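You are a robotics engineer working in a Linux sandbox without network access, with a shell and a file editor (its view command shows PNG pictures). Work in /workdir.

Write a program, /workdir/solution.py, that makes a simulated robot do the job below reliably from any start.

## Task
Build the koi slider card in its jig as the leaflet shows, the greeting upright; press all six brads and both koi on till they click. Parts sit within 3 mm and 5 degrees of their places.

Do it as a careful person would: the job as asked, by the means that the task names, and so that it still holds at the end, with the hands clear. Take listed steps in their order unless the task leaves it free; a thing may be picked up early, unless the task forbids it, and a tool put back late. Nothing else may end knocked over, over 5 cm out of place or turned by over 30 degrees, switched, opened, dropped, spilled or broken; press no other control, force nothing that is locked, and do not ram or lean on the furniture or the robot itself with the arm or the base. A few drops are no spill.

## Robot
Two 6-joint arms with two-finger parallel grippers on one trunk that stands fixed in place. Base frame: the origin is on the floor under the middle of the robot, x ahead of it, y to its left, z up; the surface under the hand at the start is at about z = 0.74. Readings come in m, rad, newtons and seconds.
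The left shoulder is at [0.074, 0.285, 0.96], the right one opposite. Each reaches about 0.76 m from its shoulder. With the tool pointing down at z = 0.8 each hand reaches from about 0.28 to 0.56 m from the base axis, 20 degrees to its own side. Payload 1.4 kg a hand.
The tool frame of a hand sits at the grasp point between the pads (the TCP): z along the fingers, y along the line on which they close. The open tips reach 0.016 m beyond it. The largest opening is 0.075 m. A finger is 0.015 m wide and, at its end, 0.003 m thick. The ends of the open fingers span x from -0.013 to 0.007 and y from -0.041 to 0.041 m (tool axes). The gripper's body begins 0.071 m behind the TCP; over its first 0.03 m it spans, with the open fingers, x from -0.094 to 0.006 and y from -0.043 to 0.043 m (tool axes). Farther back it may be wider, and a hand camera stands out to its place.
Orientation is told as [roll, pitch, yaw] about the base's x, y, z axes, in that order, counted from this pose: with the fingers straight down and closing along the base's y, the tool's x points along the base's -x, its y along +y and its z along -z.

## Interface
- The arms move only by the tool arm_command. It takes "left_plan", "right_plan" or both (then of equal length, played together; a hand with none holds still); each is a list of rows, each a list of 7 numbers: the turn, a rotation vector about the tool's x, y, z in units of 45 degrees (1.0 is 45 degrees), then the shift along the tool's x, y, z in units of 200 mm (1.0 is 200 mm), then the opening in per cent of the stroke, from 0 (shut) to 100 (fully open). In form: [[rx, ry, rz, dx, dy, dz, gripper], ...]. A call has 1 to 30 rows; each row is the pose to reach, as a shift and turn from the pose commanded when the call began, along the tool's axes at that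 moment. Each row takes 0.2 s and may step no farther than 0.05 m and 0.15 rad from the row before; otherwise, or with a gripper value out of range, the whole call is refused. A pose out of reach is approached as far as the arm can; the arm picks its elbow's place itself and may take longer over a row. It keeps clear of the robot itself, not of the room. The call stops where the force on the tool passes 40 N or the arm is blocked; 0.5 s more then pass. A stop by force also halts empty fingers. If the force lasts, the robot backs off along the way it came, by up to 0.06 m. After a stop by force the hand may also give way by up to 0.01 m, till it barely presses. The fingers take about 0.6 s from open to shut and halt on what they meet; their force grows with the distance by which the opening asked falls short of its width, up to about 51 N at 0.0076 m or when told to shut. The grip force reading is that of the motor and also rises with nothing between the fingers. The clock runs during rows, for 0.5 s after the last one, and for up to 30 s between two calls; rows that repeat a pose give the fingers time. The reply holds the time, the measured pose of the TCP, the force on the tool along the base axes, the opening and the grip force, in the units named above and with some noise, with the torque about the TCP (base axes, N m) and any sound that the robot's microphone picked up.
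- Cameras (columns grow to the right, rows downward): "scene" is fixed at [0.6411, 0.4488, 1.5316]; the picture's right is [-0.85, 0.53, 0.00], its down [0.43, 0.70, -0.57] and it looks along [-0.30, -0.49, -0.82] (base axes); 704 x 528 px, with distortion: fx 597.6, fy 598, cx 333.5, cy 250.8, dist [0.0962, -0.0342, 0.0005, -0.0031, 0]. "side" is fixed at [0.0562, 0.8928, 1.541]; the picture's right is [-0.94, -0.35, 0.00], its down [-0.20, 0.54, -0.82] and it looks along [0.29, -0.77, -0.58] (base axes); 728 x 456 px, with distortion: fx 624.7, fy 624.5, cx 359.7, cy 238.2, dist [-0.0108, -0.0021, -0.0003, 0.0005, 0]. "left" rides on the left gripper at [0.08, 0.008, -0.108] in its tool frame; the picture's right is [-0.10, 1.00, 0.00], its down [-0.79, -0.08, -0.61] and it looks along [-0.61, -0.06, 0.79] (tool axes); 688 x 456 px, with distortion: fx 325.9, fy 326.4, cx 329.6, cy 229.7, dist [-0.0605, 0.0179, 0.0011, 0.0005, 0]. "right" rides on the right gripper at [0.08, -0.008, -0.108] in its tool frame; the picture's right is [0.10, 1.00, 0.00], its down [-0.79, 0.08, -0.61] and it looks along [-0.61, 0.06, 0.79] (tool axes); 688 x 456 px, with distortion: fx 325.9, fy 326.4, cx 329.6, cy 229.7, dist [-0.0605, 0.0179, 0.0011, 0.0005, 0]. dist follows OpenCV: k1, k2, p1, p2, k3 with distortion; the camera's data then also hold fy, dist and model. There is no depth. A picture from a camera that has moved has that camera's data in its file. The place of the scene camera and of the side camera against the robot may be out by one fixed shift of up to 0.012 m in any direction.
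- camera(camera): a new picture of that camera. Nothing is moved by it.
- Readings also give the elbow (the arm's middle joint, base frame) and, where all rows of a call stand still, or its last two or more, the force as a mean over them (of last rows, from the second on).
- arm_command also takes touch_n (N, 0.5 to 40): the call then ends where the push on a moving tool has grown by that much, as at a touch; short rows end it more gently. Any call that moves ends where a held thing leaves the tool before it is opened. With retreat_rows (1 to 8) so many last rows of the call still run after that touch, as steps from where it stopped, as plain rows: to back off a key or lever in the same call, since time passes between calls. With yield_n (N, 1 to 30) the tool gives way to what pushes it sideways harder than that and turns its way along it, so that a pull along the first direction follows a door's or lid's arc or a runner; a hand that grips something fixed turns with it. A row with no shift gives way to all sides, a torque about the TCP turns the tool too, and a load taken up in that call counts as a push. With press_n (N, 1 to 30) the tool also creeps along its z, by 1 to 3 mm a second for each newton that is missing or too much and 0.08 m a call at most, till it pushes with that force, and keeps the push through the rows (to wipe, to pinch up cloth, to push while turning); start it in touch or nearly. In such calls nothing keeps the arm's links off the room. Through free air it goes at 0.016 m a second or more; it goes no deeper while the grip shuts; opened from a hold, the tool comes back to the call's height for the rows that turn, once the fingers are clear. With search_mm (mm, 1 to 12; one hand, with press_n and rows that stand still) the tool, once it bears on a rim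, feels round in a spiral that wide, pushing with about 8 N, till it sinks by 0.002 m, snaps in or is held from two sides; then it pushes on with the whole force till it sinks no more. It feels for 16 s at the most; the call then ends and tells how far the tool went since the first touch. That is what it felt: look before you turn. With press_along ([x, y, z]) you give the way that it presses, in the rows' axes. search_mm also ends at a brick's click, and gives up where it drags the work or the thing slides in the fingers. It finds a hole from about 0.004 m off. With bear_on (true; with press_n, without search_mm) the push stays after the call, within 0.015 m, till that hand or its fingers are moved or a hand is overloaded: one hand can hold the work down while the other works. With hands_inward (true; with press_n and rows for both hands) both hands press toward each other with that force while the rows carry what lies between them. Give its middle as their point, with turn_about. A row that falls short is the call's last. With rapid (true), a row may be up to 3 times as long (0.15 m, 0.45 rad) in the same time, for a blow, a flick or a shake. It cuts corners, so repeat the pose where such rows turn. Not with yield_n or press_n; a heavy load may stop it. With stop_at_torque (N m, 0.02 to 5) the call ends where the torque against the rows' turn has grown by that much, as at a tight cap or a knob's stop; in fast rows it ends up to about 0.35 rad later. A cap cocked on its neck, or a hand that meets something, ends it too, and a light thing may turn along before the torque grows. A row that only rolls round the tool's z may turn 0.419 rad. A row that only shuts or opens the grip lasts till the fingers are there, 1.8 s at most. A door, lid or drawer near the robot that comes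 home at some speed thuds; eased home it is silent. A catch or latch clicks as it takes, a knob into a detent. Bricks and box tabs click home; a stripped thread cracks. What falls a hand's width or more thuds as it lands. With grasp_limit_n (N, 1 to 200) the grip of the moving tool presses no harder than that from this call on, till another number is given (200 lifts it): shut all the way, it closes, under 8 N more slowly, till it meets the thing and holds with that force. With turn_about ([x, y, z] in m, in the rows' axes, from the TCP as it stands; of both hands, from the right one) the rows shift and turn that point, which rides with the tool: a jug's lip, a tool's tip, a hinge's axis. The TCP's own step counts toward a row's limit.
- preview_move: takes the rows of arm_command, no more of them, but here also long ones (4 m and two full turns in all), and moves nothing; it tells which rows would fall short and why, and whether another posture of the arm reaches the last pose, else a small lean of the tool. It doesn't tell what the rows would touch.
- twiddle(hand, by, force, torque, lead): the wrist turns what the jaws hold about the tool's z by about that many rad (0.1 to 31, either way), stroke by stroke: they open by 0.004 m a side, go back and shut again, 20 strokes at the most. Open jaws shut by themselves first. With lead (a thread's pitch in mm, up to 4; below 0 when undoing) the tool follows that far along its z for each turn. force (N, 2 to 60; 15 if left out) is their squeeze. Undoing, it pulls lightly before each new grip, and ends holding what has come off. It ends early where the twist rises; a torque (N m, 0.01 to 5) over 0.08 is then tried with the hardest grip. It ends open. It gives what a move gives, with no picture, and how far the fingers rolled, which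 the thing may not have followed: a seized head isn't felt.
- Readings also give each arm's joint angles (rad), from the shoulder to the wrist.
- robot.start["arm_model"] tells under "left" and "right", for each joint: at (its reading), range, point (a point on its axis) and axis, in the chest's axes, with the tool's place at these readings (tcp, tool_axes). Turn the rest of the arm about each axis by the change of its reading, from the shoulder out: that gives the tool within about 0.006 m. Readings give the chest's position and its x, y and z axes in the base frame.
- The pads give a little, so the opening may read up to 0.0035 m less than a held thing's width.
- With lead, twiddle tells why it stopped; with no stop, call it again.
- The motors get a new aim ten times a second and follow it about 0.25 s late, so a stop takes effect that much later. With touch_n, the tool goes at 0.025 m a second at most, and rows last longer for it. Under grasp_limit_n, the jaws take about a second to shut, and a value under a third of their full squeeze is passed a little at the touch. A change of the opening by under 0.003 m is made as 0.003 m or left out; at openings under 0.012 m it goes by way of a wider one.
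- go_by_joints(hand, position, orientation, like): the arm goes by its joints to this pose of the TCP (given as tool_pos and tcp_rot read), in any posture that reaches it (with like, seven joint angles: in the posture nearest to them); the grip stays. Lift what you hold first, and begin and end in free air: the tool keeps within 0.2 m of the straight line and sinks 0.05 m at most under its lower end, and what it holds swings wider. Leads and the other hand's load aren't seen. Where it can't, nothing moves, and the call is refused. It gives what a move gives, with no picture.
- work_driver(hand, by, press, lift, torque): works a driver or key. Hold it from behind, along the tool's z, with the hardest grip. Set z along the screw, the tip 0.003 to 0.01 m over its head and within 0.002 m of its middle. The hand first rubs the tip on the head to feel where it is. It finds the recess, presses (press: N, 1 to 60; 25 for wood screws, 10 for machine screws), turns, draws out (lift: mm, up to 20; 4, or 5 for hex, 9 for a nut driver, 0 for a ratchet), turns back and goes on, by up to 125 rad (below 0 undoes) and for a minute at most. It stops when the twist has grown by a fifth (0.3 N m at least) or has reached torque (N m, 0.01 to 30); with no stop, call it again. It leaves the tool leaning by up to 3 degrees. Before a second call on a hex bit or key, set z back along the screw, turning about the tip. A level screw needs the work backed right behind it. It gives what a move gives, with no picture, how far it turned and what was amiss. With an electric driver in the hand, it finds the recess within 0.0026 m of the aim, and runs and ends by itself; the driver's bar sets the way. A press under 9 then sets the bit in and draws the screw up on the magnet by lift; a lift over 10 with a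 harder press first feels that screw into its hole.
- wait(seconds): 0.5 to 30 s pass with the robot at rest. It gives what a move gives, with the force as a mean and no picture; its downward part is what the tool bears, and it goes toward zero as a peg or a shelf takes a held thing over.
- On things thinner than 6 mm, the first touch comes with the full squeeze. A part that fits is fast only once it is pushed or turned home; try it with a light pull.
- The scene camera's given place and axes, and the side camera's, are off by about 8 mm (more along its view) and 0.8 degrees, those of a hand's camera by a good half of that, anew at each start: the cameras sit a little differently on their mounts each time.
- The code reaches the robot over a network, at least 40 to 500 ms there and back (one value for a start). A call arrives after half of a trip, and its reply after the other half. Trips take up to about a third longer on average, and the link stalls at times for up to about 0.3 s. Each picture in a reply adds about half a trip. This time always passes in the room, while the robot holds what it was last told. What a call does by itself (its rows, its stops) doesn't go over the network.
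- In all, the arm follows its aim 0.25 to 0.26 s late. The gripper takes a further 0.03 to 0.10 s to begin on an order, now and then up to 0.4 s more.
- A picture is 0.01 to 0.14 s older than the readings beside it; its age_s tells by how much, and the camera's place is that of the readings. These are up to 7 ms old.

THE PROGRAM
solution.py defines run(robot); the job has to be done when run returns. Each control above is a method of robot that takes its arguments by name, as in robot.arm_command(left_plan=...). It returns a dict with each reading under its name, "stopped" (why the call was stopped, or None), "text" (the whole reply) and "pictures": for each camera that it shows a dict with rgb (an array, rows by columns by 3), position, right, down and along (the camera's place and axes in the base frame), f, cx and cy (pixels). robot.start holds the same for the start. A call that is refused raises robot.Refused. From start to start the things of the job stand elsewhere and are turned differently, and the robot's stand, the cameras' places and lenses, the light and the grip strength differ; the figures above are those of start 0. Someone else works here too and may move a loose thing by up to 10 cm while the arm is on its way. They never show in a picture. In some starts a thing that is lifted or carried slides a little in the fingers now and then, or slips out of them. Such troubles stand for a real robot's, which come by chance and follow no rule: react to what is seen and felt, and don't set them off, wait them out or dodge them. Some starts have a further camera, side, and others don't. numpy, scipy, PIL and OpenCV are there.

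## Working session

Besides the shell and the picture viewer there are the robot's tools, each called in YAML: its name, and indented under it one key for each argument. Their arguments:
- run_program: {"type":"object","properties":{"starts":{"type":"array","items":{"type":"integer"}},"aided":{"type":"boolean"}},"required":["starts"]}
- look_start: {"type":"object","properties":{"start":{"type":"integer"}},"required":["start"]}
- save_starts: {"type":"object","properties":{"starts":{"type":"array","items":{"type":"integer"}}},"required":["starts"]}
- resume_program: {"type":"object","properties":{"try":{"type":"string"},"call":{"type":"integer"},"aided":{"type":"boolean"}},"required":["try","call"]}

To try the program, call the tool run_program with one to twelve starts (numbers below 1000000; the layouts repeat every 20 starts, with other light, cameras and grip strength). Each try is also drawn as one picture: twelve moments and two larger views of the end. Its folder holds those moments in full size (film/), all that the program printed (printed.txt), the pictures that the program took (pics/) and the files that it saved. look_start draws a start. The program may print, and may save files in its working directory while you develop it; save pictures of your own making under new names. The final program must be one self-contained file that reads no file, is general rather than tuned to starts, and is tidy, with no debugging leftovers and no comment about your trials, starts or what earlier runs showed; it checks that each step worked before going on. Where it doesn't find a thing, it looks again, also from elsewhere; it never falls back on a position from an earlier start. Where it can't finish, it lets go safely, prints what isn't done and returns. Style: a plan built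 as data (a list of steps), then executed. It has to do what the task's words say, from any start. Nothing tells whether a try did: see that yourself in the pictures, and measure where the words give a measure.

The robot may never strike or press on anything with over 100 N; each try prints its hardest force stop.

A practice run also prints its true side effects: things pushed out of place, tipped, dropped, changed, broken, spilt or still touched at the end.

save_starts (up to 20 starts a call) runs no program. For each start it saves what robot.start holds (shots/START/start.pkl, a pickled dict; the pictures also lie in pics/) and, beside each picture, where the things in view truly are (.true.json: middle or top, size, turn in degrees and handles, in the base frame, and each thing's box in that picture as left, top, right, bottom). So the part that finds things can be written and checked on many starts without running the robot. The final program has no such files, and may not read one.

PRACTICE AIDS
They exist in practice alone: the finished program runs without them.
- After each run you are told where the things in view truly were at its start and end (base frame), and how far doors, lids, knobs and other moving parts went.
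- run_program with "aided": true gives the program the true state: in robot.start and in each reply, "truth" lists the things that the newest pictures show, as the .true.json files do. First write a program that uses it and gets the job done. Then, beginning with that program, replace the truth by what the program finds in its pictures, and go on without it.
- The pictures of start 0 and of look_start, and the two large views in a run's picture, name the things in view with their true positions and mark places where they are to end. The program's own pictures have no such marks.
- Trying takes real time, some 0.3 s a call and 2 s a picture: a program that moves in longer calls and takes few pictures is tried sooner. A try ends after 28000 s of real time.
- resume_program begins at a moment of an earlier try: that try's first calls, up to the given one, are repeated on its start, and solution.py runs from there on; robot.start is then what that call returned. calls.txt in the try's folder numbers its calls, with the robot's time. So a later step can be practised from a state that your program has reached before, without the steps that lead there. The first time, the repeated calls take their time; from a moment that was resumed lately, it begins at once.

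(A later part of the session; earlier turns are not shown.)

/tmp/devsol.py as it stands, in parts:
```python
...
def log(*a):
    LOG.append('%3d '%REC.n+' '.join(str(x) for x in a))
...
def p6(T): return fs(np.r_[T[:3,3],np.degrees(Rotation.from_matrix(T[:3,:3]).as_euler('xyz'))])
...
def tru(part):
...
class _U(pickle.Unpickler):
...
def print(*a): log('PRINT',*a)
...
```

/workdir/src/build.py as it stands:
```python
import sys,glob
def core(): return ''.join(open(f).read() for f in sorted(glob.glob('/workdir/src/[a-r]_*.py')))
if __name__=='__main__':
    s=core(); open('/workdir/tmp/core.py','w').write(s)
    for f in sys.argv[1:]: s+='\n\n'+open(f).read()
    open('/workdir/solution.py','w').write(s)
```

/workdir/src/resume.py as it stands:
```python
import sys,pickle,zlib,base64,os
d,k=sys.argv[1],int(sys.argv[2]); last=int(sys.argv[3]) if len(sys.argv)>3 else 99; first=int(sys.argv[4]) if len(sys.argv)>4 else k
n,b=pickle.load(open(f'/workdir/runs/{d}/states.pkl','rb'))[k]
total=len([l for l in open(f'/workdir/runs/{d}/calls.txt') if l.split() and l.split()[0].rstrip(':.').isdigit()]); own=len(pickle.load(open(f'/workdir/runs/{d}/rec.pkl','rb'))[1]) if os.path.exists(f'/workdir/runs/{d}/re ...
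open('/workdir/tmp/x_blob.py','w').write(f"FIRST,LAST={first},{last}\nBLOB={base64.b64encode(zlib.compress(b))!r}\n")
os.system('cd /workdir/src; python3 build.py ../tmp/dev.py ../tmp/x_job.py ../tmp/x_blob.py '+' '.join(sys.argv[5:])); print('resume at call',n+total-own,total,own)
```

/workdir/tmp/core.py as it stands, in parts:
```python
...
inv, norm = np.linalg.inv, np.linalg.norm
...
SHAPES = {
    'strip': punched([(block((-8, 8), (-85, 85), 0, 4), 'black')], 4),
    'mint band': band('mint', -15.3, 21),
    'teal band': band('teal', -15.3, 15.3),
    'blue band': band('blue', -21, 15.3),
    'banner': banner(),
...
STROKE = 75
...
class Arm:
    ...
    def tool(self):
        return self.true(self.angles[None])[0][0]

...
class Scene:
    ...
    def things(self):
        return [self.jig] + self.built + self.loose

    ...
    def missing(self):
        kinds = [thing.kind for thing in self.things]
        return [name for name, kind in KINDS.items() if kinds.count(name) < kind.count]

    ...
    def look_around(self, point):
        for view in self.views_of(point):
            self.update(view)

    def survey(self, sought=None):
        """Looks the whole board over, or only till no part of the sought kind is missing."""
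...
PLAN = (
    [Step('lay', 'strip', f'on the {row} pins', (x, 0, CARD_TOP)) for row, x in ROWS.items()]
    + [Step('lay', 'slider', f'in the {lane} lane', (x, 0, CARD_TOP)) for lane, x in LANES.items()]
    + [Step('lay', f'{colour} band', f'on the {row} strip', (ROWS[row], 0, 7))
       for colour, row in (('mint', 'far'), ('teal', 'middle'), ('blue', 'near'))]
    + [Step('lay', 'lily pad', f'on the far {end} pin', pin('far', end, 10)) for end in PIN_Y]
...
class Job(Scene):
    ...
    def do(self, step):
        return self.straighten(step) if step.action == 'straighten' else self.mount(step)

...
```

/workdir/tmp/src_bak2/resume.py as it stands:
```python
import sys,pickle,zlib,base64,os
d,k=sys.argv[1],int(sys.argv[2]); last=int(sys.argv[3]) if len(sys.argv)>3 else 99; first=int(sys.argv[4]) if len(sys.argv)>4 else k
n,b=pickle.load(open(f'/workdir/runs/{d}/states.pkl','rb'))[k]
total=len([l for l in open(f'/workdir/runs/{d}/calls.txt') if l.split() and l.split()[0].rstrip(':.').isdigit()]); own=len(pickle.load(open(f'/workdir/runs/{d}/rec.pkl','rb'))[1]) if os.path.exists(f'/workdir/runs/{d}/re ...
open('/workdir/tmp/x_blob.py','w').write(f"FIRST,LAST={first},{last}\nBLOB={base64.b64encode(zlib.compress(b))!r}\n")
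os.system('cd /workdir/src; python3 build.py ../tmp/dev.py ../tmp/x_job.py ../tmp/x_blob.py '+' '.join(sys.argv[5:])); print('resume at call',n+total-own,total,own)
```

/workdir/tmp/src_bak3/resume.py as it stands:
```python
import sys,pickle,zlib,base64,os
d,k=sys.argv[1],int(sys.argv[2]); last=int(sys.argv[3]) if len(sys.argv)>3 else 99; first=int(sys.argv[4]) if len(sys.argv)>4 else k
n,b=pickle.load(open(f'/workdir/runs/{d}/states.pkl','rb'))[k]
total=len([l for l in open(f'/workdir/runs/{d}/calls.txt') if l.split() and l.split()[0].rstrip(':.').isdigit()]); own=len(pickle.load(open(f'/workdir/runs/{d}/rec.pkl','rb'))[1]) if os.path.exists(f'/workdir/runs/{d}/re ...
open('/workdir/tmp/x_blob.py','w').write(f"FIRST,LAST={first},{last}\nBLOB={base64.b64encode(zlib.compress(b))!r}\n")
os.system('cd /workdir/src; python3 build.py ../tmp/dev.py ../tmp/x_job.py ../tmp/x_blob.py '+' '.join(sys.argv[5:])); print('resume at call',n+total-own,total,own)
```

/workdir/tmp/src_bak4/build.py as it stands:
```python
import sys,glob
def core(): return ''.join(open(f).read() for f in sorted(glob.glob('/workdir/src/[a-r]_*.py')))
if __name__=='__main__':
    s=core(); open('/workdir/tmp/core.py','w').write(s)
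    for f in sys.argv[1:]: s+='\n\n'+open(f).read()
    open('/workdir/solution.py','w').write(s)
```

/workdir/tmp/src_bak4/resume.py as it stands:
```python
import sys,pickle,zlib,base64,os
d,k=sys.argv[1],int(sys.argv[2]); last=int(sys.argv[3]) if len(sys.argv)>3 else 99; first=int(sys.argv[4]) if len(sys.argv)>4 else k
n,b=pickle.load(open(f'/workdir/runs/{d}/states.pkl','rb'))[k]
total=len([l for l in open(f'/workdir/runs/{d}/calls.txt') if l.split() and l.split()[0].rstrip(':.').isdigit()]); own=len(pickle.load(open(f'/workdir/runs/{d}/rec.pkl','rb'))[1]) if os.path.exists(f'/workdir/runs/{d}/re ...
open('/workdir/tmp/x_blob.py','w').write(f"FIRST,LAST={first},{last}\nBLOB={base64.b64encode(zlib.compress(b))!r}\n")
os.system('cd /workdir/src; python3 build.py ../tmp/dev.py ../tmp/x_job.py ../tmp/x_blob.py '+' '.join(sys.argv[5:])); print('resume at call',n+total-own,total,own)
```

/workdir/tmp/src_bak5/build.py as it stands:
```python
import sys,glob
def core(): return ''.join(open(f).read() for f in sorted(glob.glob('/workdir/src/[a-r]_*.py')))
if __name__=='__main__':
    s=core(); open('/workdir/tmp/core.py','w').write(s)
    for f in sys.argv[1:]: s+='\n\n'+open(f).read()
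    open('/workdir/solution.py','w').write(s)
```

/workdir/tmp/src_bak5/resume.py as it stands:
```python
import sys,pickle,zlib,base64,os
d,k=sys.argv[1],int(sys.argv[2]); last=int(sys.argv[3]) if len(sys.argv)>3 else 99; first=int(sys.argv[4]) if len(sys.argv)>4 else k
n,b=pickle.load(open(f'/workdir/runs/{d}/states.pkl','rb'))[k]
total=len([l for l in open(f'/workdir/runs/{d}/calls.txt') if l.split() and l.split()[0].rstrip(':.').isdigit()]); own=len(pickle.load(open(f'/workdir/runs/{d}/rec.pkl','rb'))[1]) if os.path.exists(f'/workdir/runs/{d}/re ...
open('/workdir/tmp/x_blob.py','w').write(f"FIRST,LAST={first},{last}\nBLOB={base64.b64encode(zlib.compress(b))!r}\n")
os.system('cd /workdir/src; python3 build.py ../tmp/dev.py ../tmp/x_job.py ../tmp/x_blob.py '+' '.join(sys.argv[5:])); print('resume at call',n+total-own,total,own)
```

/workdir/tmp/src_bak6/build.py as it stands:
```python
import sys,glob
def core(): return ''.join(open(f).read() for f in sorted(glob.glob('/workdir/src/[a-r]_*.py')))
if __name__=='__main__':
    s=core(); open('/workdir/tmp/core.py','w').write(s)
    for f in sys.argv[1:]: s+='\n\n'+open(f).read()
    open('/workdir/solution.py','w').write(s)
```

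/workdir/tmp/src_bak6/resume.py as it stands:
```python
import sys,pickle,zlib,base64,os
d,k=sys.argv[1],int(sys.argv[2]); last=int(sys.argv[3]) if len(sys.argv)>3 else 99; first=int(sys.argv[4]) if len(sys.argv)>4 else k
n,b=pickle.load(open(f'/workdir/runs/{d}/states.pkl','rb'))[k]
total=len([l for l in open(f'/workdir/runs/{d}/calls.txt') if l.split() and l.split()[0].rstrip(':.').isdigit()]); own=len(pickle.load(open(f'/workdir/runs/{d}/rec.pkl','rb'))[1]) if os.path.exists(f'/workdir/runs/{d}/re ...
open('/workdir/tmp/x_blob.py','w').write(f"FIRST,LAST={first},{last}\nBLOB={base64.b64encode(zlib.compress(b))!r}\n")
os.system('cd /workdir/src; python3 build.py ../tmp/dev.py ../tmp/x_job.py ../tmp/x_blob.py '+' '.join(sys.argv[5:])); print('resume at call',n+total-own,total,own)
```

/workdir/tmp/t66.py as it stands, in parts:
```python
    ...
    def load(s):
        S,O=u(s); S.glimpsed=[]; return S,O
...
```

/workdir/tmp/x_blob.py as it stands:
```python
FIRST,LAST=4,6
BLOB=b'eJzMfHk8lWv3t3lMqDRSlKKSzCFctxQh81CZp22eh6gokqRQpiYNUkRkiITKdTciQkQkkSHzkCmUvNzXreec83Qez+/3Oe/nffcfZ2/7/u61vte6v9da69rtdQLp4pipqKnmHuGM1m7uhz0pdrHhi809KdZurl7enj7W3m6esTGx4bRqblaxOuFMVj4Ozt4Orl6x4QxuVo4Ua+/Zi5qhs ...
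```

```bash
cd /workdir; cut -c1-210 runs/052_start285/log.txt | grep -v '^ *$' | head -120
```

```text
  2 cam right seen 646 sup 0.79 model err [0 0.5 0.1 1.3 -0.5 0.6] local err [0 0.5 0.1]
  2   update missing []
  4 cam right seen 615 sup 0.73 model err [0.7 -0.4 -0.1 -1 -1.4 -0.7] local err [0.7 -0.4 -0.1]
  4   update missing []
  7 cam right seen 588 sup 0.86 model err [0 -0.1 0 -0.2 -0.3 -0.2] local err [0 -0.1 0]
  7   update missing []
  7    known slider [-17.4 -13.3 15 134.6 20.9 -171.4] 98 TRUE-est [-0.5 0.5 -0.2] y26 t132
  7 ##### step 4 slider in the near lane
  7 === slider left at [-17.4 -13.3 15 134.6 20.9 -171.4] SET DOWN cost 1.58 grip [-14.9 -2.6 25.3 1.8 41.1 79.3] seat [-140 -140 8.4 36 18.7 6.1] release [-145.3 -130.9 19.1 0 -50 -60] 0.8s
 11 cam left seen 693 sup 0.74 model err [0.8 0.9 0 0.5 -0.8 1.2] local err [0.8 0.9 0]
 11   fit slider seen 82 sup 0.80 [-17.6 -13.5 15 134.6 20.9 -171.4] moved [-0.2 -0.2 0 0 0 0] TRUE-est [-0.4 0.7 -0.2] y26 t132
 15   lower left 0.2 calls 4 miss [0.1 -0.1 -0.2 -0.9 -4.3 -1.5] lag 0.9 Fz 0.2
 16 cam left seen 616 sup 0.68 model err [0 0.5 0.2 -0.2 0.7 0.4] local err [-0.4 0.1 0.1]
 16   fit slider seen 85 sup 0.75 [-17.5 -13.2 15 134.6 20.9 -171.4] moved [0.1 0.3 0 0 0 0] TRUE-est [-0.4 0.4 -0.2] y26 t132
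 27   lower left 1.1 calls 11 miss [-0.4 0.4 -1.1 4.1 4.4 -1] lag 12.7 Fz 3.5
 28   grip 0 width 24.6 force 28.2
 29 cam left seen 603 sup 0.69 model err [-0.3 0.5 0.3 0 0.7 0.5] local err [-0.3 0.2 0.1]
 29   fit slider seen 51 sup 0.67 [-16.9 -13.4 15.8 134.6 20.9 -171.4] moved [0.1 -0.1 -0.2 0 0 0] TRUE-est [-0.1 -0.4 -1] y25 t132
 33 cam left seen 499 sup 0.66 model err [0.9 -1.1 0.5 -3.4 -3.7 0.5] local err [0.9 -1.1 0.5]
 33   fit slider seen 0 sup 0.00 [-139.5 -140.7 48.1 36.3 18.9 6.5] moved [0 0 0 0 0 0] TRUE-est [1.3 -1.7 0.4] y168 t41
 33   fit slider seen 0 sup 0.00 [-139.5 -140.7 48.1 36.3 18.9 6.5] moved [0 0 0 0 0 0] TRUE-est [1.3 -1.7 0.4] y168 t41
 39   lower left -0.4 calls 6 miss [0.8 -1.1 0.4 -6.2 -9.2 -1.1] lag 1.1 Fz -0.3
 40 cam left seen 434 sup 0.67 model err [-0.9 -1.1 0 -3.3 -4 -3] local err [-1.2 -0.8 0]
 40   fit slider seen 25 sup 0.00 [-142.1 -139.7 22 36.3 19.1 6.1] moved [0 0 0.1 0 0 0] TRUE-est [0.9 -1.7 0.5] y168 t41
 40   fit slider seen 25 sup 0.04 [-142 -139.6 21.3 36.3 19.1 6.1] moved [0 0 -0.6 0 0 0] TRUE-est [0.9 -1.7 1.3] y168 t41
 45   lower left 0.1 calls 5 miss [0.2 -0.2 -0.1 -0.7 2.3 0.4] lag 2.9 Fz 0.8
 46   grip 42.6 width 42.6 force 0.1
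 48   grip 75 width 74.5 force 0.1
 51 cam left seen 412 sup 0.87 model err [-0.3 0 -0.2 -0.2 0.6 -0.3] local err [-0.3 0 -0.2]
 51   update missing []
 53 cam left seen 162 sup 0.96 model err [-1.3 -0.8 0.9 -3 0.4 -0.3] local err [-1.3 -0.8 0.9]
 53   update missing []
 56 cam left seen 124 sup 0.90 model err [-0.1 0 0.2 -0.3 -0.4 -0.1] local err [-0.1 0 0.2]
 56   update missing []
 56 === slider right at [-140.6 -138.2 0 0 0 0] SEAT cost 0.18 grip [-140.6 -138.2 23 0 0 30] seat [-22 0 3 0 0 105] release [-22 0 26 0 0 135] 0.5s
 60 cam right seen 626 sup 0.89 model err [0.2 -0.4 -0.2 -0.5 0.1 -2.1] local err [0.2 -0.4 -0.2]
 60   fit slider seen 84 sup 1.00 [-140.5 -138.3 0 0 0 0] moved [0.1 -0.1 0 0 0 0] TRUE-est [0.5 0.3 0] y158 t0
 63   lower left 0.7 calls 3 miss [0.3 -0.2 -0.7 -2 6.3 -0.1] lag 3.5 Fz 0.5
 64 cam right seen 547 sup 0.87 model err [-0.5 0.1 -0.2 -0.1 1.3 -0.3] local err [-0.6 0.5 0]
 64   fit slider seen 77 sup 0.99 [-140.4 -138.7 -0.1 0 0 0] moved [0.1 -0.4 0 0 0 0] TRUE-est [0.4 0.7 0.1] y158 t0
 68   lower left -0.2 calls 4 miss [-1.2 -0.3 0.2 -2.3 4.9 0.2] lag 1.7 Fz 0.4
 69   grip 0 width 8.5 force 39.2
 70 cam right seen 404 sup 0.90 model err [-0.4 0.2 -0.1 -0.6 0.7 0.7] local err [0 0 0.1]
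 70   fit slider seen 54 sup 0.94 [-140.6 -138.9 0.6 0 0 0] moved [-0.2 -0.1 -0.3 0 0 0] TRUE-est [0.6 -0.1 -0.6] y159 t0
 74 cam right seen 885 sup 0.78 model err [0.1 0 -0.1 -0.4 0 -1] local err [0.1 0 -0.1]
 74   fit slider seen 46 sup 0.96 [-20.5 0.4 45.3 -0.6 -0.2 104.5] moved [0 0 0 0 0 0] TRUE-est [-0.4 -0.4 -0.3] y-96 t1
 80   lower left 0.6 calls 6 miss [0.6 0.5 -0.6 -1.5 -5.3 1.1] lag 5.6 Fz 0.9
 81 cam right seen 838 sup 0.76 model err [-1 0.9 -0.2 1.8 1.3 0] local err [-1.1 1 -0.1]
 81   fit slider seen 54 sup 0.98 [-23.8 0.6 17.6 0.3 -0.3 105] moved [0 0.1 0.1 0 0 0] TRUE-est [-0.2 -0.6 -0.6] y-95 t0
 88   lower left -0.1 calls 7 miss [-0.2 -0.5 0.1 -3 1.8 0.3] lag 6.7 Fz -0.4
 89   grip 18.5 width 18.4 force 0.0
 91   grip 75 width 75.0 force 0.0
 92 cam right seen 829 sup 0.74 model err [-0.7 0.5 -0.4 0.5 0.9 -0.2] local err [0.2 -0.3 -0.2]
 92   fit slider seen 51 sup 0.84 [-22 0.4 3 0 0 0] moved [0 0.4 0 0 0 0] TRUE-est [0 -0.4 0] y-95 t0
 92 ##### step 5 mint band on the far strip
 92 === mint band left at [-15.1 246.1 10 0 0 0.1] SEAT cost 1.51 grip [-15.2 283.4 26 0 -40 -89.9] seat [44 0 7 0 0 0] release [44 37.2 23 0 -40 -90] 5.7s
 96 cam left seen 791 sup 0.69 model err [0.3 0.5 -0.4 2.7 -1.6 0.2] local err [0.3 0.5 -0.4]
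 96   fit mint band seen 116 sup 0.93 [-14.7 244.9 10.4 0 0 0] moved [0.4 -1.2 0.4 0.6 0 -2.5] TRUE-est [-0.3 0.1 -0.4] y-90 t0
 99   lower left -0.2 calls 3 miss [0.4 0.1 0.2 -0.2 1.5 -0.3] lag 1.8 Fz -0.3
100 cam left seen 650 sup 0.76 model err [0.1 0.4 0.1 1.8 -2.2 0] local err [-0.1 0.1 0.3]
100   fit mint band seen 112 sup 0.95 [-14.6 245.1 10.3 0.1 0 -0.1] moved [0.1 0.2 -0.1 0.4 0.1 -0.6] TRUE-est [-0.4 -0.1 -0.3] y-90 t0
105   lower left -0.3 calls 5 miss [-0.3 -0.1 0.3 -0.1 1.8 0] lag 0.6 Fz 0.6
106   grip 0 width 40.9 force 29.9
107 cam left seen 525 sup 0.74 model err [0.1 0.5 0 1 -2.1 -1] local err [0.1 0.2 -0.1]
107   fit mint band seen 88 sup 0.94 [-15.1 245.5 10.6 0.1 0 0] moved [0.1 0.3 -0.7 -0.1 0.2 1.6] TRUE-est [-0.9 -0.5 0.4] y-90 t0
111 cam left seen 750 sup 0.64 model err [0.2 0.2 -0.3 0.2 -0.3 0.9] local err [0.2 0.2 -0.3]
111   fit mint band seen 87 sup 0.95 [43.9 -0.2 45.7 -0.3 0.1 0] moved [0 0.1 0 0.8 0 1.3] TRUE-est [0.1 0.2 1.3] y-90 t0
115   lower left -2.2 calls 4 miss [0.7 -0.7 2.2 -5.5 4.6 -2.8] lag 2.1 Fz 0.3
116 cam left seen 705 sup 0.63 model err [-0.1 0.1 0.1 -0.3 -0.3 0.6] local err [-0.2 0 0.2]
116   fit mint band seen 87 sup 0.98 [43.2 0.9 26.8 0.3 -0.3 0.2] moved [0 0.1 0 0.2 0.1 0.3] TRUE-est [-0.2 0.1 1.1] y-90 t0
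126   lower left -0.8 calls 10 miss [-0.1 0 0.8 -2 -2.5 -4.1] lag 3.3 Fz -0.1
127   grip 46.9 width 46.9 force 0.0
129   grip 75 width 75.0 force 0.1
130 cam left seen 821 sup 0.67 model err [0.5 0.2 -0.1 -0.6 -1.4 1.5] local err [0.6 0.1 -0.1]
130   fit mint band seen 93 sup 0.90 [43.8 -0.2 7 0 0 0.3] moved [-0.2 -0.2 0 0.3 0.1 5.8] TRUE-est [-0.8 -0.8 0] y-90 t0
130 cpu 17 real 121
```

View /workdir/runs/052_start285/film.png

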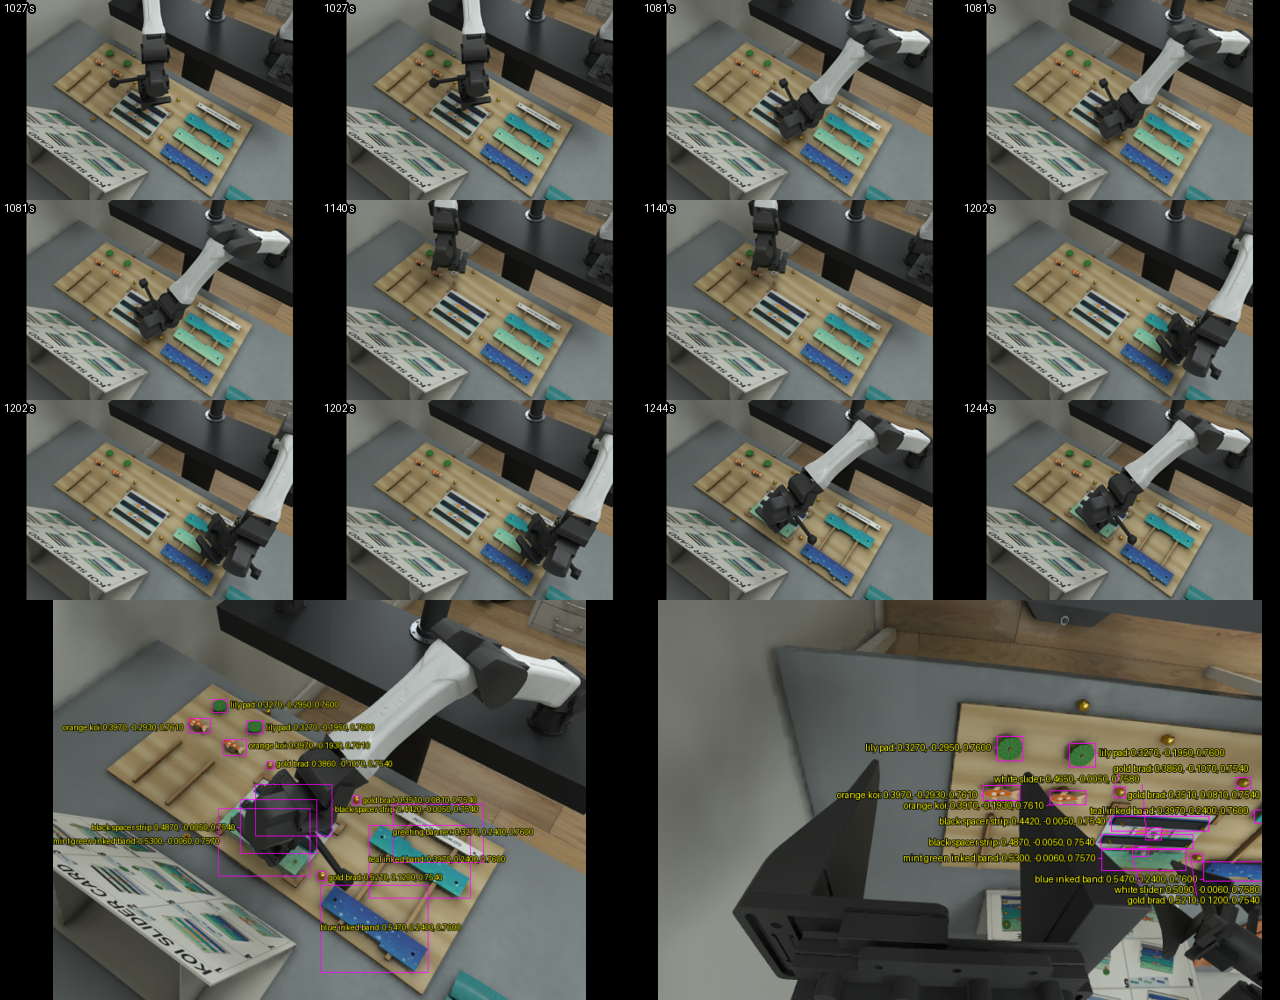

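```bash
cd /workdir; cat runs/049_start285/printed.txt | head -20; ls runs/049_start285; grep -n -i "grip\|opening" runs/049_start285/calls.txt | head -5; sed -n 140,200p runs/049_start285/calls.txt | cut -c1-150
```

```text
lay slider in the far lane: the slider does not sit right
lay slider in the near lane: the right arm was stopped (stopped in row 3 (right hand): the held thing left the tool; the commanded pose is now the measured one)
lay slider in the near lane: the slider is not where it was
lay slider in the near lane: the slider is not where it was
lay slider in the near lane: the slider is not where it was
lay slider in the near lane: the slider is not where it was
lay slider in the near lane: the slider is not where it was
lay slider in the near lane: something is in the way beside the slider
lay slider in the near lane: the slider is not where it was
lay slider in the near lane: the grip on the slider failed
lay slider in the near lane: the slider is not where it was
lay slider in the near lane: the grip on the slider failed
lay slider in the near lane: the slider is not where it was
lay slider in the near lane: the grip on the slider failed
lay slider in the near lane: the slider is not where it was
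lay slider in the near lane: the slider is not where it was
lay slider in the near lane: something is in the way beside the slider
lay slider in the near lane: the slider is not where it was
lay slider in the near lane: the slider is not where it was
not done: lay slider in the near lane
calls.txt
film
film.png
pics
printed.txt
solution.py
140 245.6 s camera
141 247.1 s arm_command
142 248.3 s arm_command
143 249.6 s arm_command
144 250.9 s arm_command
145 252.2 s arm_command
146 253.4 s arm_command
147 254.7 s arm_command
148 256.0 s arm_command
149 257.3 s arm_command
150 258.7 s arm_command
151 259.8 s arm_command
152 261.3 s arm_command
153 262.5 s arm_command
154 262.7 s camera
155 267.3 s arm_command
156 267.4 s camera
157 269.8 s arm_command
158 271.3 s arm_command
159 272.8 s arm_command
160 272.9 s camera
161 274.4 s arm_command
162 275.7 s arm_command
163 276.9 s arm_command
164 278.2 s arm_command
165 279.6 s arm_command
166 281.1 s arm_command
167 281.2 s camera
168 283.2 s arm_command
169 284.5 s arm_command
170 286.8 s arm_command
171 287.0 s camera
172 288.8 s arm_command
173 290.2 s arm_command
174 291.7 s arm_command
175 293.2 s arm_command
176 294.7 s arm_command
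177 295.9 s arm_command
178 296.1 s camera
179 297.7 s arm_command
180 298.9 s arm_command
181 300.2 s arm_command
182 301.5 s arm_command
183 302.8 s arm_command
184 304.1 s arm_command
185 305.3 s arm_command
186 306.6 s arm_command
187 307.9 s arm_command
188 309.2 s arm_command
189 310.4 s arm_command
190 311.5 s arm_command
191 313.1 s arm_command
192 314.5 s arm_command
193 314.6 s camera
194 315.8 s arm_command
195 316.9 s arm_command
196 317.8 s arm_command
197 349.4 s arm_command
198 354.9 s arm_command
199 358.6 s arm_command
200 358.8 s camera
```

```bash
cd /workdir; ls tmp/*.log tmp/*285* 2>/dev/null; cat tmp/rp.py | head -60
```

```text
tmp/sl_051_start285.pkl
tmp/x_res285.py
"""rp(dir, step, stop): replay from the saved state of a step with the run's own or the present solution."""
import glob,pickle,cv2,sys,types,io,os
from replay import Replay,End
def rp(d,step,stop=None,patch=None,src=None):
    d='/workdir/runs/'+d
    m=types.ModuleType('sol'); sys.modules['sol']=m; exec(compile(open(src or '/workdir/solution.py').read(),'solution.py','exec'),m.__dict__)
    if patch: patch(m)
    R=Replay(d,stop); m.REC=m.Recorder(R)
    try:
        if step<0: m.S=m.Job(m.REC); m.S.find_board(); m.S.survey(); step=0
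        else:
            n,b=pickle.load(open(d+'/states.pkl','rb'))[step]
            R.files=R.files[sum(len(r.get('pictures',{})) for _,_,r in R.calls[:n]):]; R.i=m.REC.n=n
            m.S,m.OFF=m._U(io.BytesIO(b)).load()
        for st in m.PLAN[step:]:
            if not m.S.do(st): break
    except End: pass
    return m
def show(m,name='m1.png',view=None,wanted=None,zoom=None,scale=2):
    from ov import overlay
    return overlay(None,view,m.S.things,wanted or m.S.things,scale,zoom)
```

```bash
cd /workdir/src; cat > ../tmp/x_res285b.py <<'EOF'
def resumed(robot):
    global S,OFF
    S,OFF=_U(io.BytesIO(zlib.decompress(base64.b64decode(BLOB)))).load()
    for t in S.things[1:]: t.solids=SHAPES[t.kind]
    for a in S.arms: a.reply=robot.start; a.command=a.reading; a.local=np.eye(4); a.opening=STROKE
    S.loose=[t for t in S.loose if t.kind!='slider']; S.working=min(S.arms,key=lambda a: norm(a.tool[:3,3]))
    S.look_around(np.array([15.,0,0]))
    if 'slider' in S.missing(): S.survey('slider')
    for t in S.loose:
        if t.kind=='slider': log('   known',t.kind,p6(t.pose),t.seen,tru(t))
    for step in PLAN[FIRST:LAST]:
        if not S.do(step): print('not done',step); break
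EOF
python3 resume.py 050_start285 3 5 3 ../tmp/x_res285b.py
```

```text
resume at call 151 911 911
```

resume_program:
  try: "049_start285"
  call: 196
  aided: true

```text
start 285: the program ran to its end; ended at 467 s after 101 calls; force stops 0; side effects: none; picture: runs/053_start285/film.png
truly, at the start (base frame, m): black spacer strip middle [0.559, -0.25, 0.761], turned -90.0 degrees; black spacer strip middle [0.511, -0.25, 0.761], turned -90.0 degrees; black spacer strip middle [0.463, -0.25, 0.761], turned -90.0 degrees; mint green inked band middle [0.472, 0.24, 0.76], turned -90.0 degrees; teal inked band middle [0.397, 0.24, 0.76], turned -90.0 degrees; blue inked band middle [0.547, 0.24, 0.76], turned -90.0 degrees; greeting banner middle [0.327, 0.24, 0.76], turned -90.0 degrees; lily pad middle [0.327, -0.195, 0.76], turned -90.0 degrees; white slider middle [0.434, 0.119, 0.755], turned 15.0 degrees; lily pad middle [0.327, -0.295, 0.76], turned -90.0 degrees; white slider middle [0.387, -0.009, 0.755], turned 152.0 degrees; orange koi middle [0.397, -0.192, 0.761], turned -90.0 degrees; orange koi middle [0.397, -0.292, 0.761], turned -90.0 degrees; gold brad middle [0.351, 0.081, 0.754], turned 116.0 degrees; gold brad middle [0.521, 0.12, 0.754], turned 100.0 degrees; gold brad middle [0.386, -0.107, 0.754], turned 65.0 degrees
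truly, at the end (base frame, m): black spacer strip middle [0.443, -0.004, 0.754], turned -90.0 degrees; black spacer strip middle [0.531, -0.006, 0.754], turned -90.0 degrees; black spacer strip middle [0.486, -0.004, 0.754], turned -90.0 degrees; mint green inked band middle [0.472, 0.24, 0.76], turned -90.0 degrees; teal inked band middle [0.397, 0.24, 0.76], turned -90.0 degrees; blue inked band middle [0.547, 0.24, 0.76], turned -90.0 degrees; greeting banner middle [0.327, 0.24, 0.76], turned -90.0 degrees; lily pad middle [0.327, -0.195, 0.76], turned -90.0 degrees; white slider middle [0.465, -0.006, 0.758], turned 120.0 degrees; lily pad middle [0.327, -0.295, 0.76], turned -90.0 degrees; white slider middle [0.51, -0.004, 0.758], turned -175.0 degrees; orange koi middle [0.397, -0.192, 0.761], turned -90.0 degrees; orange koi middle [0.397, -0.292, 0.761], turned -90.0 degrees; gold brad middle [0.351, 0.081, 0.754], turned 116.0 degrees; gold brad middle [0.521, 0.12, 0.754], turned 100.0 degrees; gold brad middle [0.386, -0.107, 0.754], turned 65.0 degrees
```

```bash
cd /workdir; cut -c1-210 runs/053_start285/log.txt | grep -E "===|#####|PRINT|known|fit slider"
```

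```text
  9    known slider [25 0.8 7 0 0 0] 79 TRUE-est [-1 0.2 -2] y-177 t10
  9    known slider [-53.2 124.1 0 0 0 0] 88 TRUE-est [0.2 -0.1 0] y15 t0
  9 ##### step 3 slider in the far lane
  9 === slider right at [25 0.8 7 0 0 0] SEAT cost 0.33 grip [21.7 -1.1 31.6 0 -20 30] seat [22 0 3 0 0 0] release [18.7 -1.9 27.6 0 -20 30] 0.7s
 11   fit slider seen 73 sup 0.86 [24.3 1.1 6.9 0 0 0] moved [-0.7 0.3 -0.1 0 0 0] TRUE-est [-0.3 -0.1 -1.9] y-177 t10
 15   fit slider seen 79 sup 0.76 [24.4 0.6 6.8 0 0 0] moved [0.1 -0.4 -0.1 0 0 0] TRUE-est [-0.4 0.4 -1.8] y-177 t10
 22   fit slider seen 53 sup 0.64 [24 0.3 6.7 0 0 0] moved [-0.1 -0.9 -1.1 0 0 0] TRUE-est [-1 0.7 -1.7] y-176 t10
 26   fit slider seen 54 sup 0.67 [22.3 -0.5 40.3 -0.2 0.3 0] moved [-0.3 -0.2 -0.9 0 0 0] TRUE-est [-0.3 0.5 -1.3] y-176 t9
 33   fit slider seen 60 sup 0.90 [22.4 0.1 16.5 0 -0.1 0] moved [-0.1 0.1 -0.2 0 0 0] TRUE-est [-0.4 -0.1 -0.5] y-176 t9
 45   fit slider seen 49 sup 0.96 [22.2 0 23.7 -0.1 0.2 0] moved [-0.1 0.1 -0.3 0 0 0] TRUE-est [-0.2 1 -0.7] y-175 t8
 50   fit slider seen 59 sup 0.90 [22.7 0.3 16.6 0.1 -0.2 -0.1] moved [0.1 0 0.1 0 0 0] TRUE-est [-0.6 0.7 -0.6] y-175 t9
 65   fit slider seen 55 sup 0.75 [22.5 0.7 3.1 0 0 0] moved [0.5 0.7 0.1 0 0 0] TRUE-est [0.5 0.3 -0.1] y-175 t0
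 65 ##### step 4 slider in the near lane
 65 === slider left at [-53.2 124.1 0 0 0 0] SEAT cost 0.27 grip [-53.2 124.1 23 0 0 -30] seat [-22 0 3 0 0 105] release [-22 0 26 0 0 75] 0.5s
 69   fit slider seen 83 sup 1.00 [-52.9 123.6 0.1 0 0 0] moved [0.3 -0.5 0.1 0 0 0] TRUE-est [-0.1 0.4 -0.1] y15 t0
 73   fit slider seen 80 sup 0.97 [-52.6 124.3 0 0 0 0] moved [0.2 0.7 0 0 0 0] TRUE-est [-0.4 -0.3 0] y15 t0
 80   fit slider seen 56 sup 0.98 [-53.5 124.4 0.1 0 0 0] moved [-0.8 0.3 -0.9 0 0 0] TRUE-est [-0.5 -0.4 -0.1] y15 t0
 84   fit slider seen 46 sup 1.00 [-21.5 0.2 44.7 0 0 105.2] moved [0.1 -0.1 0 0 0 0] TRUE-est [-0.5 -0.2 0.3] y120 t0
 91   fit slider seen 51 sup 0.92 [-22.4 0.2 17.5 0.1 0 105.1] moved [-0.1 0.1 0.2 0 0 0] TRUE-est [-0.6 -0.2 0.5] y120 t0
101   fit slider seen 46 sup 0.83 [-21.6 -0.7 2.9 0 0 0] moved [0.4 -0.7 -0.1 0 0 0] TRUE-est [-0.4 -0.3 0.1] y120 t0
```

```bash
cd /workdir; grep -l "slider does not" runs/*/printed.txt runs/*/log.txt 2>/dev/null; python3 - <<'EOF'
import glob,re
rows=[]
for f in sorted(glob.glob('runs/0*/log.txt')):
    L=open(f).read().split('\n')
    for i,l in enumerate(L):
        if re.search(r'##### step [45] ',l):
            p=[x for x in L[max(0,i-4):i] if 'fit slider' in x]
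            if p:
                m=re.search(r'seen (\d+) sup ([\d.]+) \[(\S+) (\S+) (\S+) .*TRUE-est \[(\S+) (\S+) (\S+)\] y\S+ t(\d+)',p[-1])
                if m: rows.append((f[5:17],*map(float,m.groups())))
import numpy as np
A=np.array([r[1:] for r in rows]); print(len(A))
print('tilt',np.unique(A[:,-1],return_counts=True))
print('sup pct',np.percentile(A[:,1],[0,1,5,25,50]))
print('est x-22',np.percentile(abs(abs(A[:,2])-22),[50,90,99,100]),'y',np.percentile(abs(A[:,3]),[50,90,99,100]),'z',np.percentile(A[:,4],[0,50,100]))
print('true x',np.percentile(abs(abs(A[:,2]+A[:,5])-22),[50,90,99,100]))
for r in rows:
    if r[-1]>1: print(r)
EOF
```

```text
runs/049_start285/printed.txt
runs/028_start0/log.txt
runs/029_start7/log.txt
runs/041_start163/log.txt
runs/043_start203/log.txt
runs/043_start223/log.txt
202
tilt (array([0.]), array([202]))
sup pct [0.57   0.67   0.7505 0.88   0.91  ]
est x-22 [0.4   1.1   1.799 1.9  ] y [0.4   0.9   1.698 2.1  ] z [2.7 3.  3.1]
true x [1. 1. 2. 2.]
```

```bash
cd /workdir; for d in 041_start163 043_start203 043_start223; do echo == $d; n=$(grep -n "slider does not" runs/$d/log.txt | head -1 | cut -d: -f1); sed -n "$((n-12)),$((n+8))p" runs/$d/log.txt | cut -c1-190 | grep -v " cam "; done; sed -n '/def lower/,/def sweep/p' src/d_arm.py
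```

```text
== 041_start163
344   fit slider seen 47 sup 0.98 [19.7 2.5 20.5 -0.4 0.8 -44.8] moved [0 0 0 0 0 0] TRUE-est [-0.8 -0.5 -1.5] y-133 t10
346   lower left -0.1 calls 2 miss [0.1 -0.7 0.1 2.7 1.3 4.1] lag -1.2 Fz -0.6
347   fit slider seen 45 sup 0.98 [21.2 -3.3 16.8 -0.1 -0.1 -45.2] moved [0 0 0 0 0 0] TRUE-est [-1.2 1.3 -1.8] y-133 t11
358   lower left 2.4 calls 11 miss [-1.8 -1.3 -2.4 -10.3 6.3 -1.1] lag 12.2 Fz 2.1
360   fit slider seen 44 sup 0.98 [20.1 -4 20.7 -0.5 0.9 -45] moved [0 0 0 0 0 0] TRUE-est [-1.2 0 -1.7] y-133 t10
363   lower left -0.2 calls 3 miss [-0.1 0.3 0.2 1.3 4.9 0.2] lag 2.6 Fz -0.4
364   fit slider seen 45 sup 0.91 [23.3 3.5 17 0.2 -0.4 -45.1] moved [0 0 0 0 0 0] TRUE-est [-1.2 -1.5 -1] y-133 t11
374   lower left 2.2 calls 10 miss [-1.9 -1.3 -2.2 -16.2 10 -4.2] lag 13.3 Fz 1.2
375 PRINT lay slider in the far lane: the slider does not go on
379   fit slider seen 48 sup 0.85 [-118.4 -40.2 40 0 0.3 -0.3] moved [0.1 0 0 0 0 0] TRUE-est [-0.7 0.2 -2] y-88 t11
386   lower left -1.0 calls 7 miss [-0.3 0 1 0.3 0.4 -1.8] lag 2.6 Fz -0.1
387   fit slider seen 47 sup 0.87 [-116.8 -40.3 13.2 0 0 0.1] moved [0 0 0 0 0 0] TRUE-est [-0.2 0.3 -2.2] y-88 t11
394   lower left 2.9 calls 7 miss [-0.3 -1.1 -2.9 -5.4 -7.5 2.1] lag 14.0 Fz 3.6
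395   grip 18.6 width 18.5 force 0.0
397   grip 75 width 74.6 force 0.0
== 043_start203
348   lower left 3.7 calls 12 miss [-0.9 -1.4 -3.7 -12.1 5.5 2.2] lag 14.2 Fz 2.4
350   fit slider seen 41 sup 0.90 [22.1 2.9 20.6 -0.2 0.3 -60.2] moved [0.1 0 0 0 0 0] TRUE-est [-1.2 0.1 -1.6] y-144 t14
352   lower left -0.7 calls 2 miss [0.4 -0.6 0.7 4.3 -1.7 -1.2] lag -3.5 Fz -0.7
353   fit slider seen 46 sup 0.93 [21.5 -3.8 16.2 -0.2 -0.2 -59.9] moved [-0.1 -0.1 0 0 0 0] TRUE-est [-1.5 1.7 -2.2] y-144 t14
365   lower left 3.4 calls 12 miss [-0.7 -0.5 -3.4 -5.8 -0.5 -3.4] lag 13.8 Fz 2.1
367   fit slider seen 45 sup 0.89 [21.7 -3.6 20.1 -0.4 0.2 -59.8] moved [0 0 0.1 0 0 0] TRUE-est [-0.8 -0.4 -2.1] y-143 t14
369   lower left 0.0 calls 2 miss [0.6 1 0 -5 2.7 3.9] lag 0.2 Fz 0.5
370   fit slider seen 45 sup 0.96 [21.9 3.1 17.2 0.3 0.1 -60.2] moved [0 0 0 0 0 0] TRUE-est [-0.9 0 -2.2] y-144 t15
380   lower left 3.5 calls 10 miss [-0.8 -1.1 -3.5 -9.3 3.4 -1.7] lag 12.3 Fz 4.2
381 PRINT lay slider in the far lane: the slider does not go on
385   fit slider seen 52 sup 0.90 [-115.8 -38.2 41.6 0.1 -0.1 -0.1] moved [0.1 0 0 0 0 0] TRUE-est [-0.2 -0.8 -2.6] y-83 t15
392   lower left 0.1 calls 7 miss [0.1 0.4 -0.1 -1.3 -0.1 0.7] lag 3.4 Fz 0.6
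393   fit slider seen 52 sup 0.90 [-117.7 -40 14.3 0.2 0 0] moved [0 0 0 0 0 0] TRUE-est [-0.3 0.1 -2.3] y-82 t15
400   lower left 4.0 calls 7 miss [-0.6 -1.1 -4 -11.4 0 4.7] lag 14.7 Fz 3.7
401   grip 18.7 width 18.6 force 0.0
403   grip 75 width 75.0 force 0.1
== 043_start223
360   fit slider seen 45 sup 0.96 [22.8 -3.4 21.2 -0.1 0.6 30] moved [0 0 0 0 0 0] TRUE-est [-0.9 -0.6 -1.2] y-61 t12
362   lower left -0.0 calls 2 miss [-0.2 0.4 0 -1.3 -2.3 1.1] lag 1.0 Fz 0.1
363   fit slider seen 45 sup 0.91 [20 0.9 17.2 -0.1 0 29.8] moved [0 0 0 0 0 0] TRUE-est [-1 -0.9 -1.2] y-61 t13
374   lower left 1.9 calls 11 miss [-1.3 -0.5 -1.9 7.4 16.5 6.2] lag 14.0 Fz 2.8
376   fit slider seen 42 sup 1.00 [17.4 1.9 21.8 -0.2 0.3 30] moved [-0.1 0 0 0 0 0] TRUE-est [-0.5 0 -0.8] y-61 t12
380   lower left -0.9 calls 4 miss [0.1 -1.2 0.9 -1 1.9 1.7] lag 4.6 Fz 0.0
381   fit slider seen 46 sup 0.93 [24.9 -1.3 16.1 0 -0.1 30] moved [0.1 0 0 0 0 0] TRUE-est [-0.9 0.3 -1.1] y-61 t13
389   lower left 2.9 calls 8 miss [-1.3 0.7 -2.9 2.8 16.2 1.5] lag 12.4 Fz 3.2
390 PRINT lay slider in the far lane: the slider does not go on
394   fit slider seen 48 sup 0.94 [-118.7 -41.8 40.3 -0.1 0.5 0.1] moved [0 -0.1 0 0 0 0] TRUE-est [-0.4 -0.3 -2.3] y-91 t13
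402   lower left -1.2 calls 8 miss [-0.2 -0.3 1.2 2.4 2.7 0.6] lag 4.4 Fz 1.2
403   fit slider seen 48 sup 0.90 [-117 -39.8 12.7 -0.1 -0.1 0] moved [0 0 0 0 0 0] TRUE-est [0 -0.3 -1.7] y-91 t13
409   lower left 3.3 calls 6 miss [-0.7 0.1 -3.3 5.8 4 -2.8] lag 13.6 Fz 2.8
410   grip 18.7 width 18.6 force 0.1
412   grip 75 width 75.0 force 0.1
    def lower(self, goal, step, guided=0.0):
        """Creeps down to a true pose and gives the height that is left where it bears on something.

        It never turns back, so the joints' friction stays the same. It steers out the lag
        except over the last guided mm, where pins lead the way.
        """
        free, before = 0.0, np.inf
        while True:
            miss, lag = gap(self.tool, goal), gap(self.command, self.reading)[2]
            height = -miss[2]
            if before - height > 1.5:
                free = max(min(lag, 12), 0)
            if height < 0.7 or lag > max(12, free + 7) or lag > max(6, free + 2) and self.push > 4.5:
                return height
            miss *= (0.7, 0.7, 0, 0.5, 0.5, 0.7) if height > guided else np.zeros(6)
            miss[2], before = -np.clip(height, 1.2, step), height
            self.glide(moved(self.command, gap(self.reading, self.aim(moved(self.tool, miss)))), 4.5, still=2)

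    def sweep(self, goal):
```

```bash
cd /workdir/src; python3 build.py; cd ..; diff tmp/sol_049.py solution.py; awk 'length>120' solution.py; python3 -m pyflakes solution.py 2>&1 | head; cp solution.py tmp/sol_054.py; md5sum solution.py
```

```text
75c75
< CARD_TOP, RAIL_TOP, PIN_TOP, BRAD_TOP = 3, 10, 19, 11.5
---
> CARD_HALF, CARD_TOP, RAIL_TOP, PIN_TOP, BRAD_TOP = np.array([69, 92]), 3, 10, 19, 11.5
133c133
<     solids = [(block((-69, 69), (-92, 92), 0, top), 'white')]
---
>     solids = [(block(*np.outer(CARD_HALF, (-1, 1)), 0, top), 'white')]
965c965,968
< # How a part may differ from a guess at its pose, if it lies level and if it rests on an edge.
---
> # A toppled slider stands on its post, or lies on its rim and post.
> SLIDER_TOPPLES = [frame((0, 0, 3), (0, 0, yaw)) @ frame(vector=(slant, 0, 0)) @ frame((0, 0, -3))
>                   for slant, yaw in np.radians([(180, 0)] + [(129, yaw) for yaw in range(0, 360, 30)])]
> # How a part may differ from a guess at its pose: if it lies level, if it rests on an edge and if it has toppled.
966a970
> TOPPLED = spread(6, 6, 2, 0.2, 0.2, 0.2)
1097c1101
<         if not KINDS[part.kind].turns:
---
>         if not KINDS[part.kind].turns and doubt is not TOPPLED:
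1102c1106
<         """Fits a part to the picture, level at each height where it may lie and as it would settle; keeps the best."""
---
>         """Fits a part to the picture: level at each height where it may lie, as it would settle, or toppled."""
1104c1108
<         best = Fit(start, np.zeros((6, 6)), 0, 0.0)
---
>         best, was_toppled = Fit(start, np.zeros((6, 6)), 0, 0.0), tilt(part.pose) > 1
1107c1111,1112
<             return (put(pose, points)[:, 2] - relief.at(put(pose, points))).min()
---
>             lowest = replace(part, pose=pose).corners() if tilt(pose) > 1 else put(pose, points)
>             return (lowest[:, 2] - relief.at(lowest)).min()
1113a1119,1120
>             if was_toppled:
>                 yield part.pose, TOPPLED
1119a1127,1131
>             if part.kind == 'slider' and best.seen >= 25 and best.support < 0.65:
>                 for pose in start @ SLIDER_TOPPLES:
>                     for _ in range(3):
>                         pose = seen_at(pose, pose[2, 3] - 0.7 * air(pose))
>                     yield pose, TOPPLED
1124a1137,1138
>             if doubt is TOPPLED and not was_toppled:
>                 fit.support *= 0.8
1260,1262c1274
< # Tilts in degrees at which a brad is let go to right it, and the cost of the work that is then left.
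< RIGHTING = {0: 0, 15: 0.1, 28: 0.4, 90: 4, 100: 4.3, 108: 4.8}
< # How far along the tool's z the middle of a brad may lie while it is turned, and what that costs.
---
> # How far along the tool's z the middle of a part may lie while it is turned, and what that costs.
1272a1285,1296
> @dataclass(frozen=True)
> class Righting:
>     limit: float                 # the tilt beyond which a part has to be righted
>     middle: tuple                # where it is gripped for that
>     width: float
>     slants: dict                 # tilts in degrees at which it may be let go, and the cost of the work then left
> 
> 
> RIGHTINGS = {'brad': Righting(0.2, BRAD_MIDDLE, 14, {0: 0, 15: 0.1, 28: 0.4, 90: 4, 100: 4.3, 108: 4.8}),
>              'slider': Righting(1, (0, 0, 1.5), 26, {0: 0, 20: 0.1, 40: 0.3, 55: 0.8, 129: 4})}
> 
> 
1311,1312c1335,1336
< def turning_holds():
<     """Holds on a brad's middle, across its axis, from all round the closing line."""
---
> def turning_holds(middle):
>     """Holds on a round part's middle, across its axis, from all round the closing line."""
1314c1338
<         holds = np.array([tool_pose(BRAD_MIDDLE, np.pi / 2, lean) @ frame((0, 0, -depth))
---
>         holds = np.array([tool_pose(middle, np.pi / 2, lean) @ frame((0, 0, -depth))
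1458,1460c1482,1484
< def righting_move(scene, brad):
<     """Stands a tipped brad up, or lays it ready for that; if no grip allows either, moves it as it lies."""
<     places = free_places(scene, brad)
---
> def righting_move(scene, part):
>     """Stands a toppled part up, or lays it ready for that; if no grip allows either, moves it as it lies."""
>     places, righting = free_places(scene, part), RIGHTINGS[part.kind]
1462,1463c1486,1487
<             for place in places[::2] for sign in (-1, 1) for slant, cost in RIGHTING.items()
<             for yaw in (range(0, 360, 30) if slant < 45 else (90, 270))]
---
>             for place in places[::2] for sign in (-1, 1) for slant, cost in righting.slants.items()
>             for yaw in (range(0, 360, 30) if slant < 60 else (90, 270))]
1465,1468c1489,1492
<     seats[:, 2, 3] = -(seats[:, 2, :3] @ brad.solids[0][0].T).min(1)
<     move = choose_move(scene, {brad: alike('brad', brad.pose)}, seats, turning_holds(), KINDS['brad'].width,
<                        GREATEST_DROP, costs)
<     return move or shift(scene, [brad], places)
---
>     seats[:, 2, 3] = -(seats[:, 2, :3] @ put(inv(part.pose), part.corners()).T).min(1)
>     move = choose_move(scene, {part: alike(part.kind, part.pose)}, seats, turning_holds(righting.middle),
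>                        righting.width, GREATEST_DROP, costs)
>     return move or shift(scene, [part], places)
1551c1575
<     level = [part for part in parts if part.kind != 'brad' or tilt(part.pose) < 0.2]
---
>     level = [part for part in parts if part.kind not in RIGHTINGS or tilt(part.pose) < RIGHTINGS[part.kind].limit]
1554c1578,1579
<                             (shove(scene, part) for part in parts))
---
>                             (shove(scene, part) for part in parts
>                              if not shift(scene, [part], free_places(scene, part))))
1740a1766,1768
>         if part.kind == 'slider' and tilt(place) > 0.2:
>             self.forget(part)
>             self.find_lost()
1850c1878,1881
<         """The next move for this step; it looks for the part again if none is known that can be moved."""
---
>         """The next move for this step; it looks for the part again if none is known that can be moved.
> 
>         A part that lies astray on the card is in the way of the others, and is taken first.
>         """
1856c1887,1888
<             return parts and next_move(self, parts, seat)
---
>             astray = [[part] for part in parts if all(abs(part.pose[:2, 3]) < CARD_HALF)]
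>             return next(filter(None, (next_move(self, some, seat) for some in astray + [parts] if some)), None)
python3.13: No module named pyflakes
15ff9962442fc6709f1bca6441d5a2d2  solution.py
```

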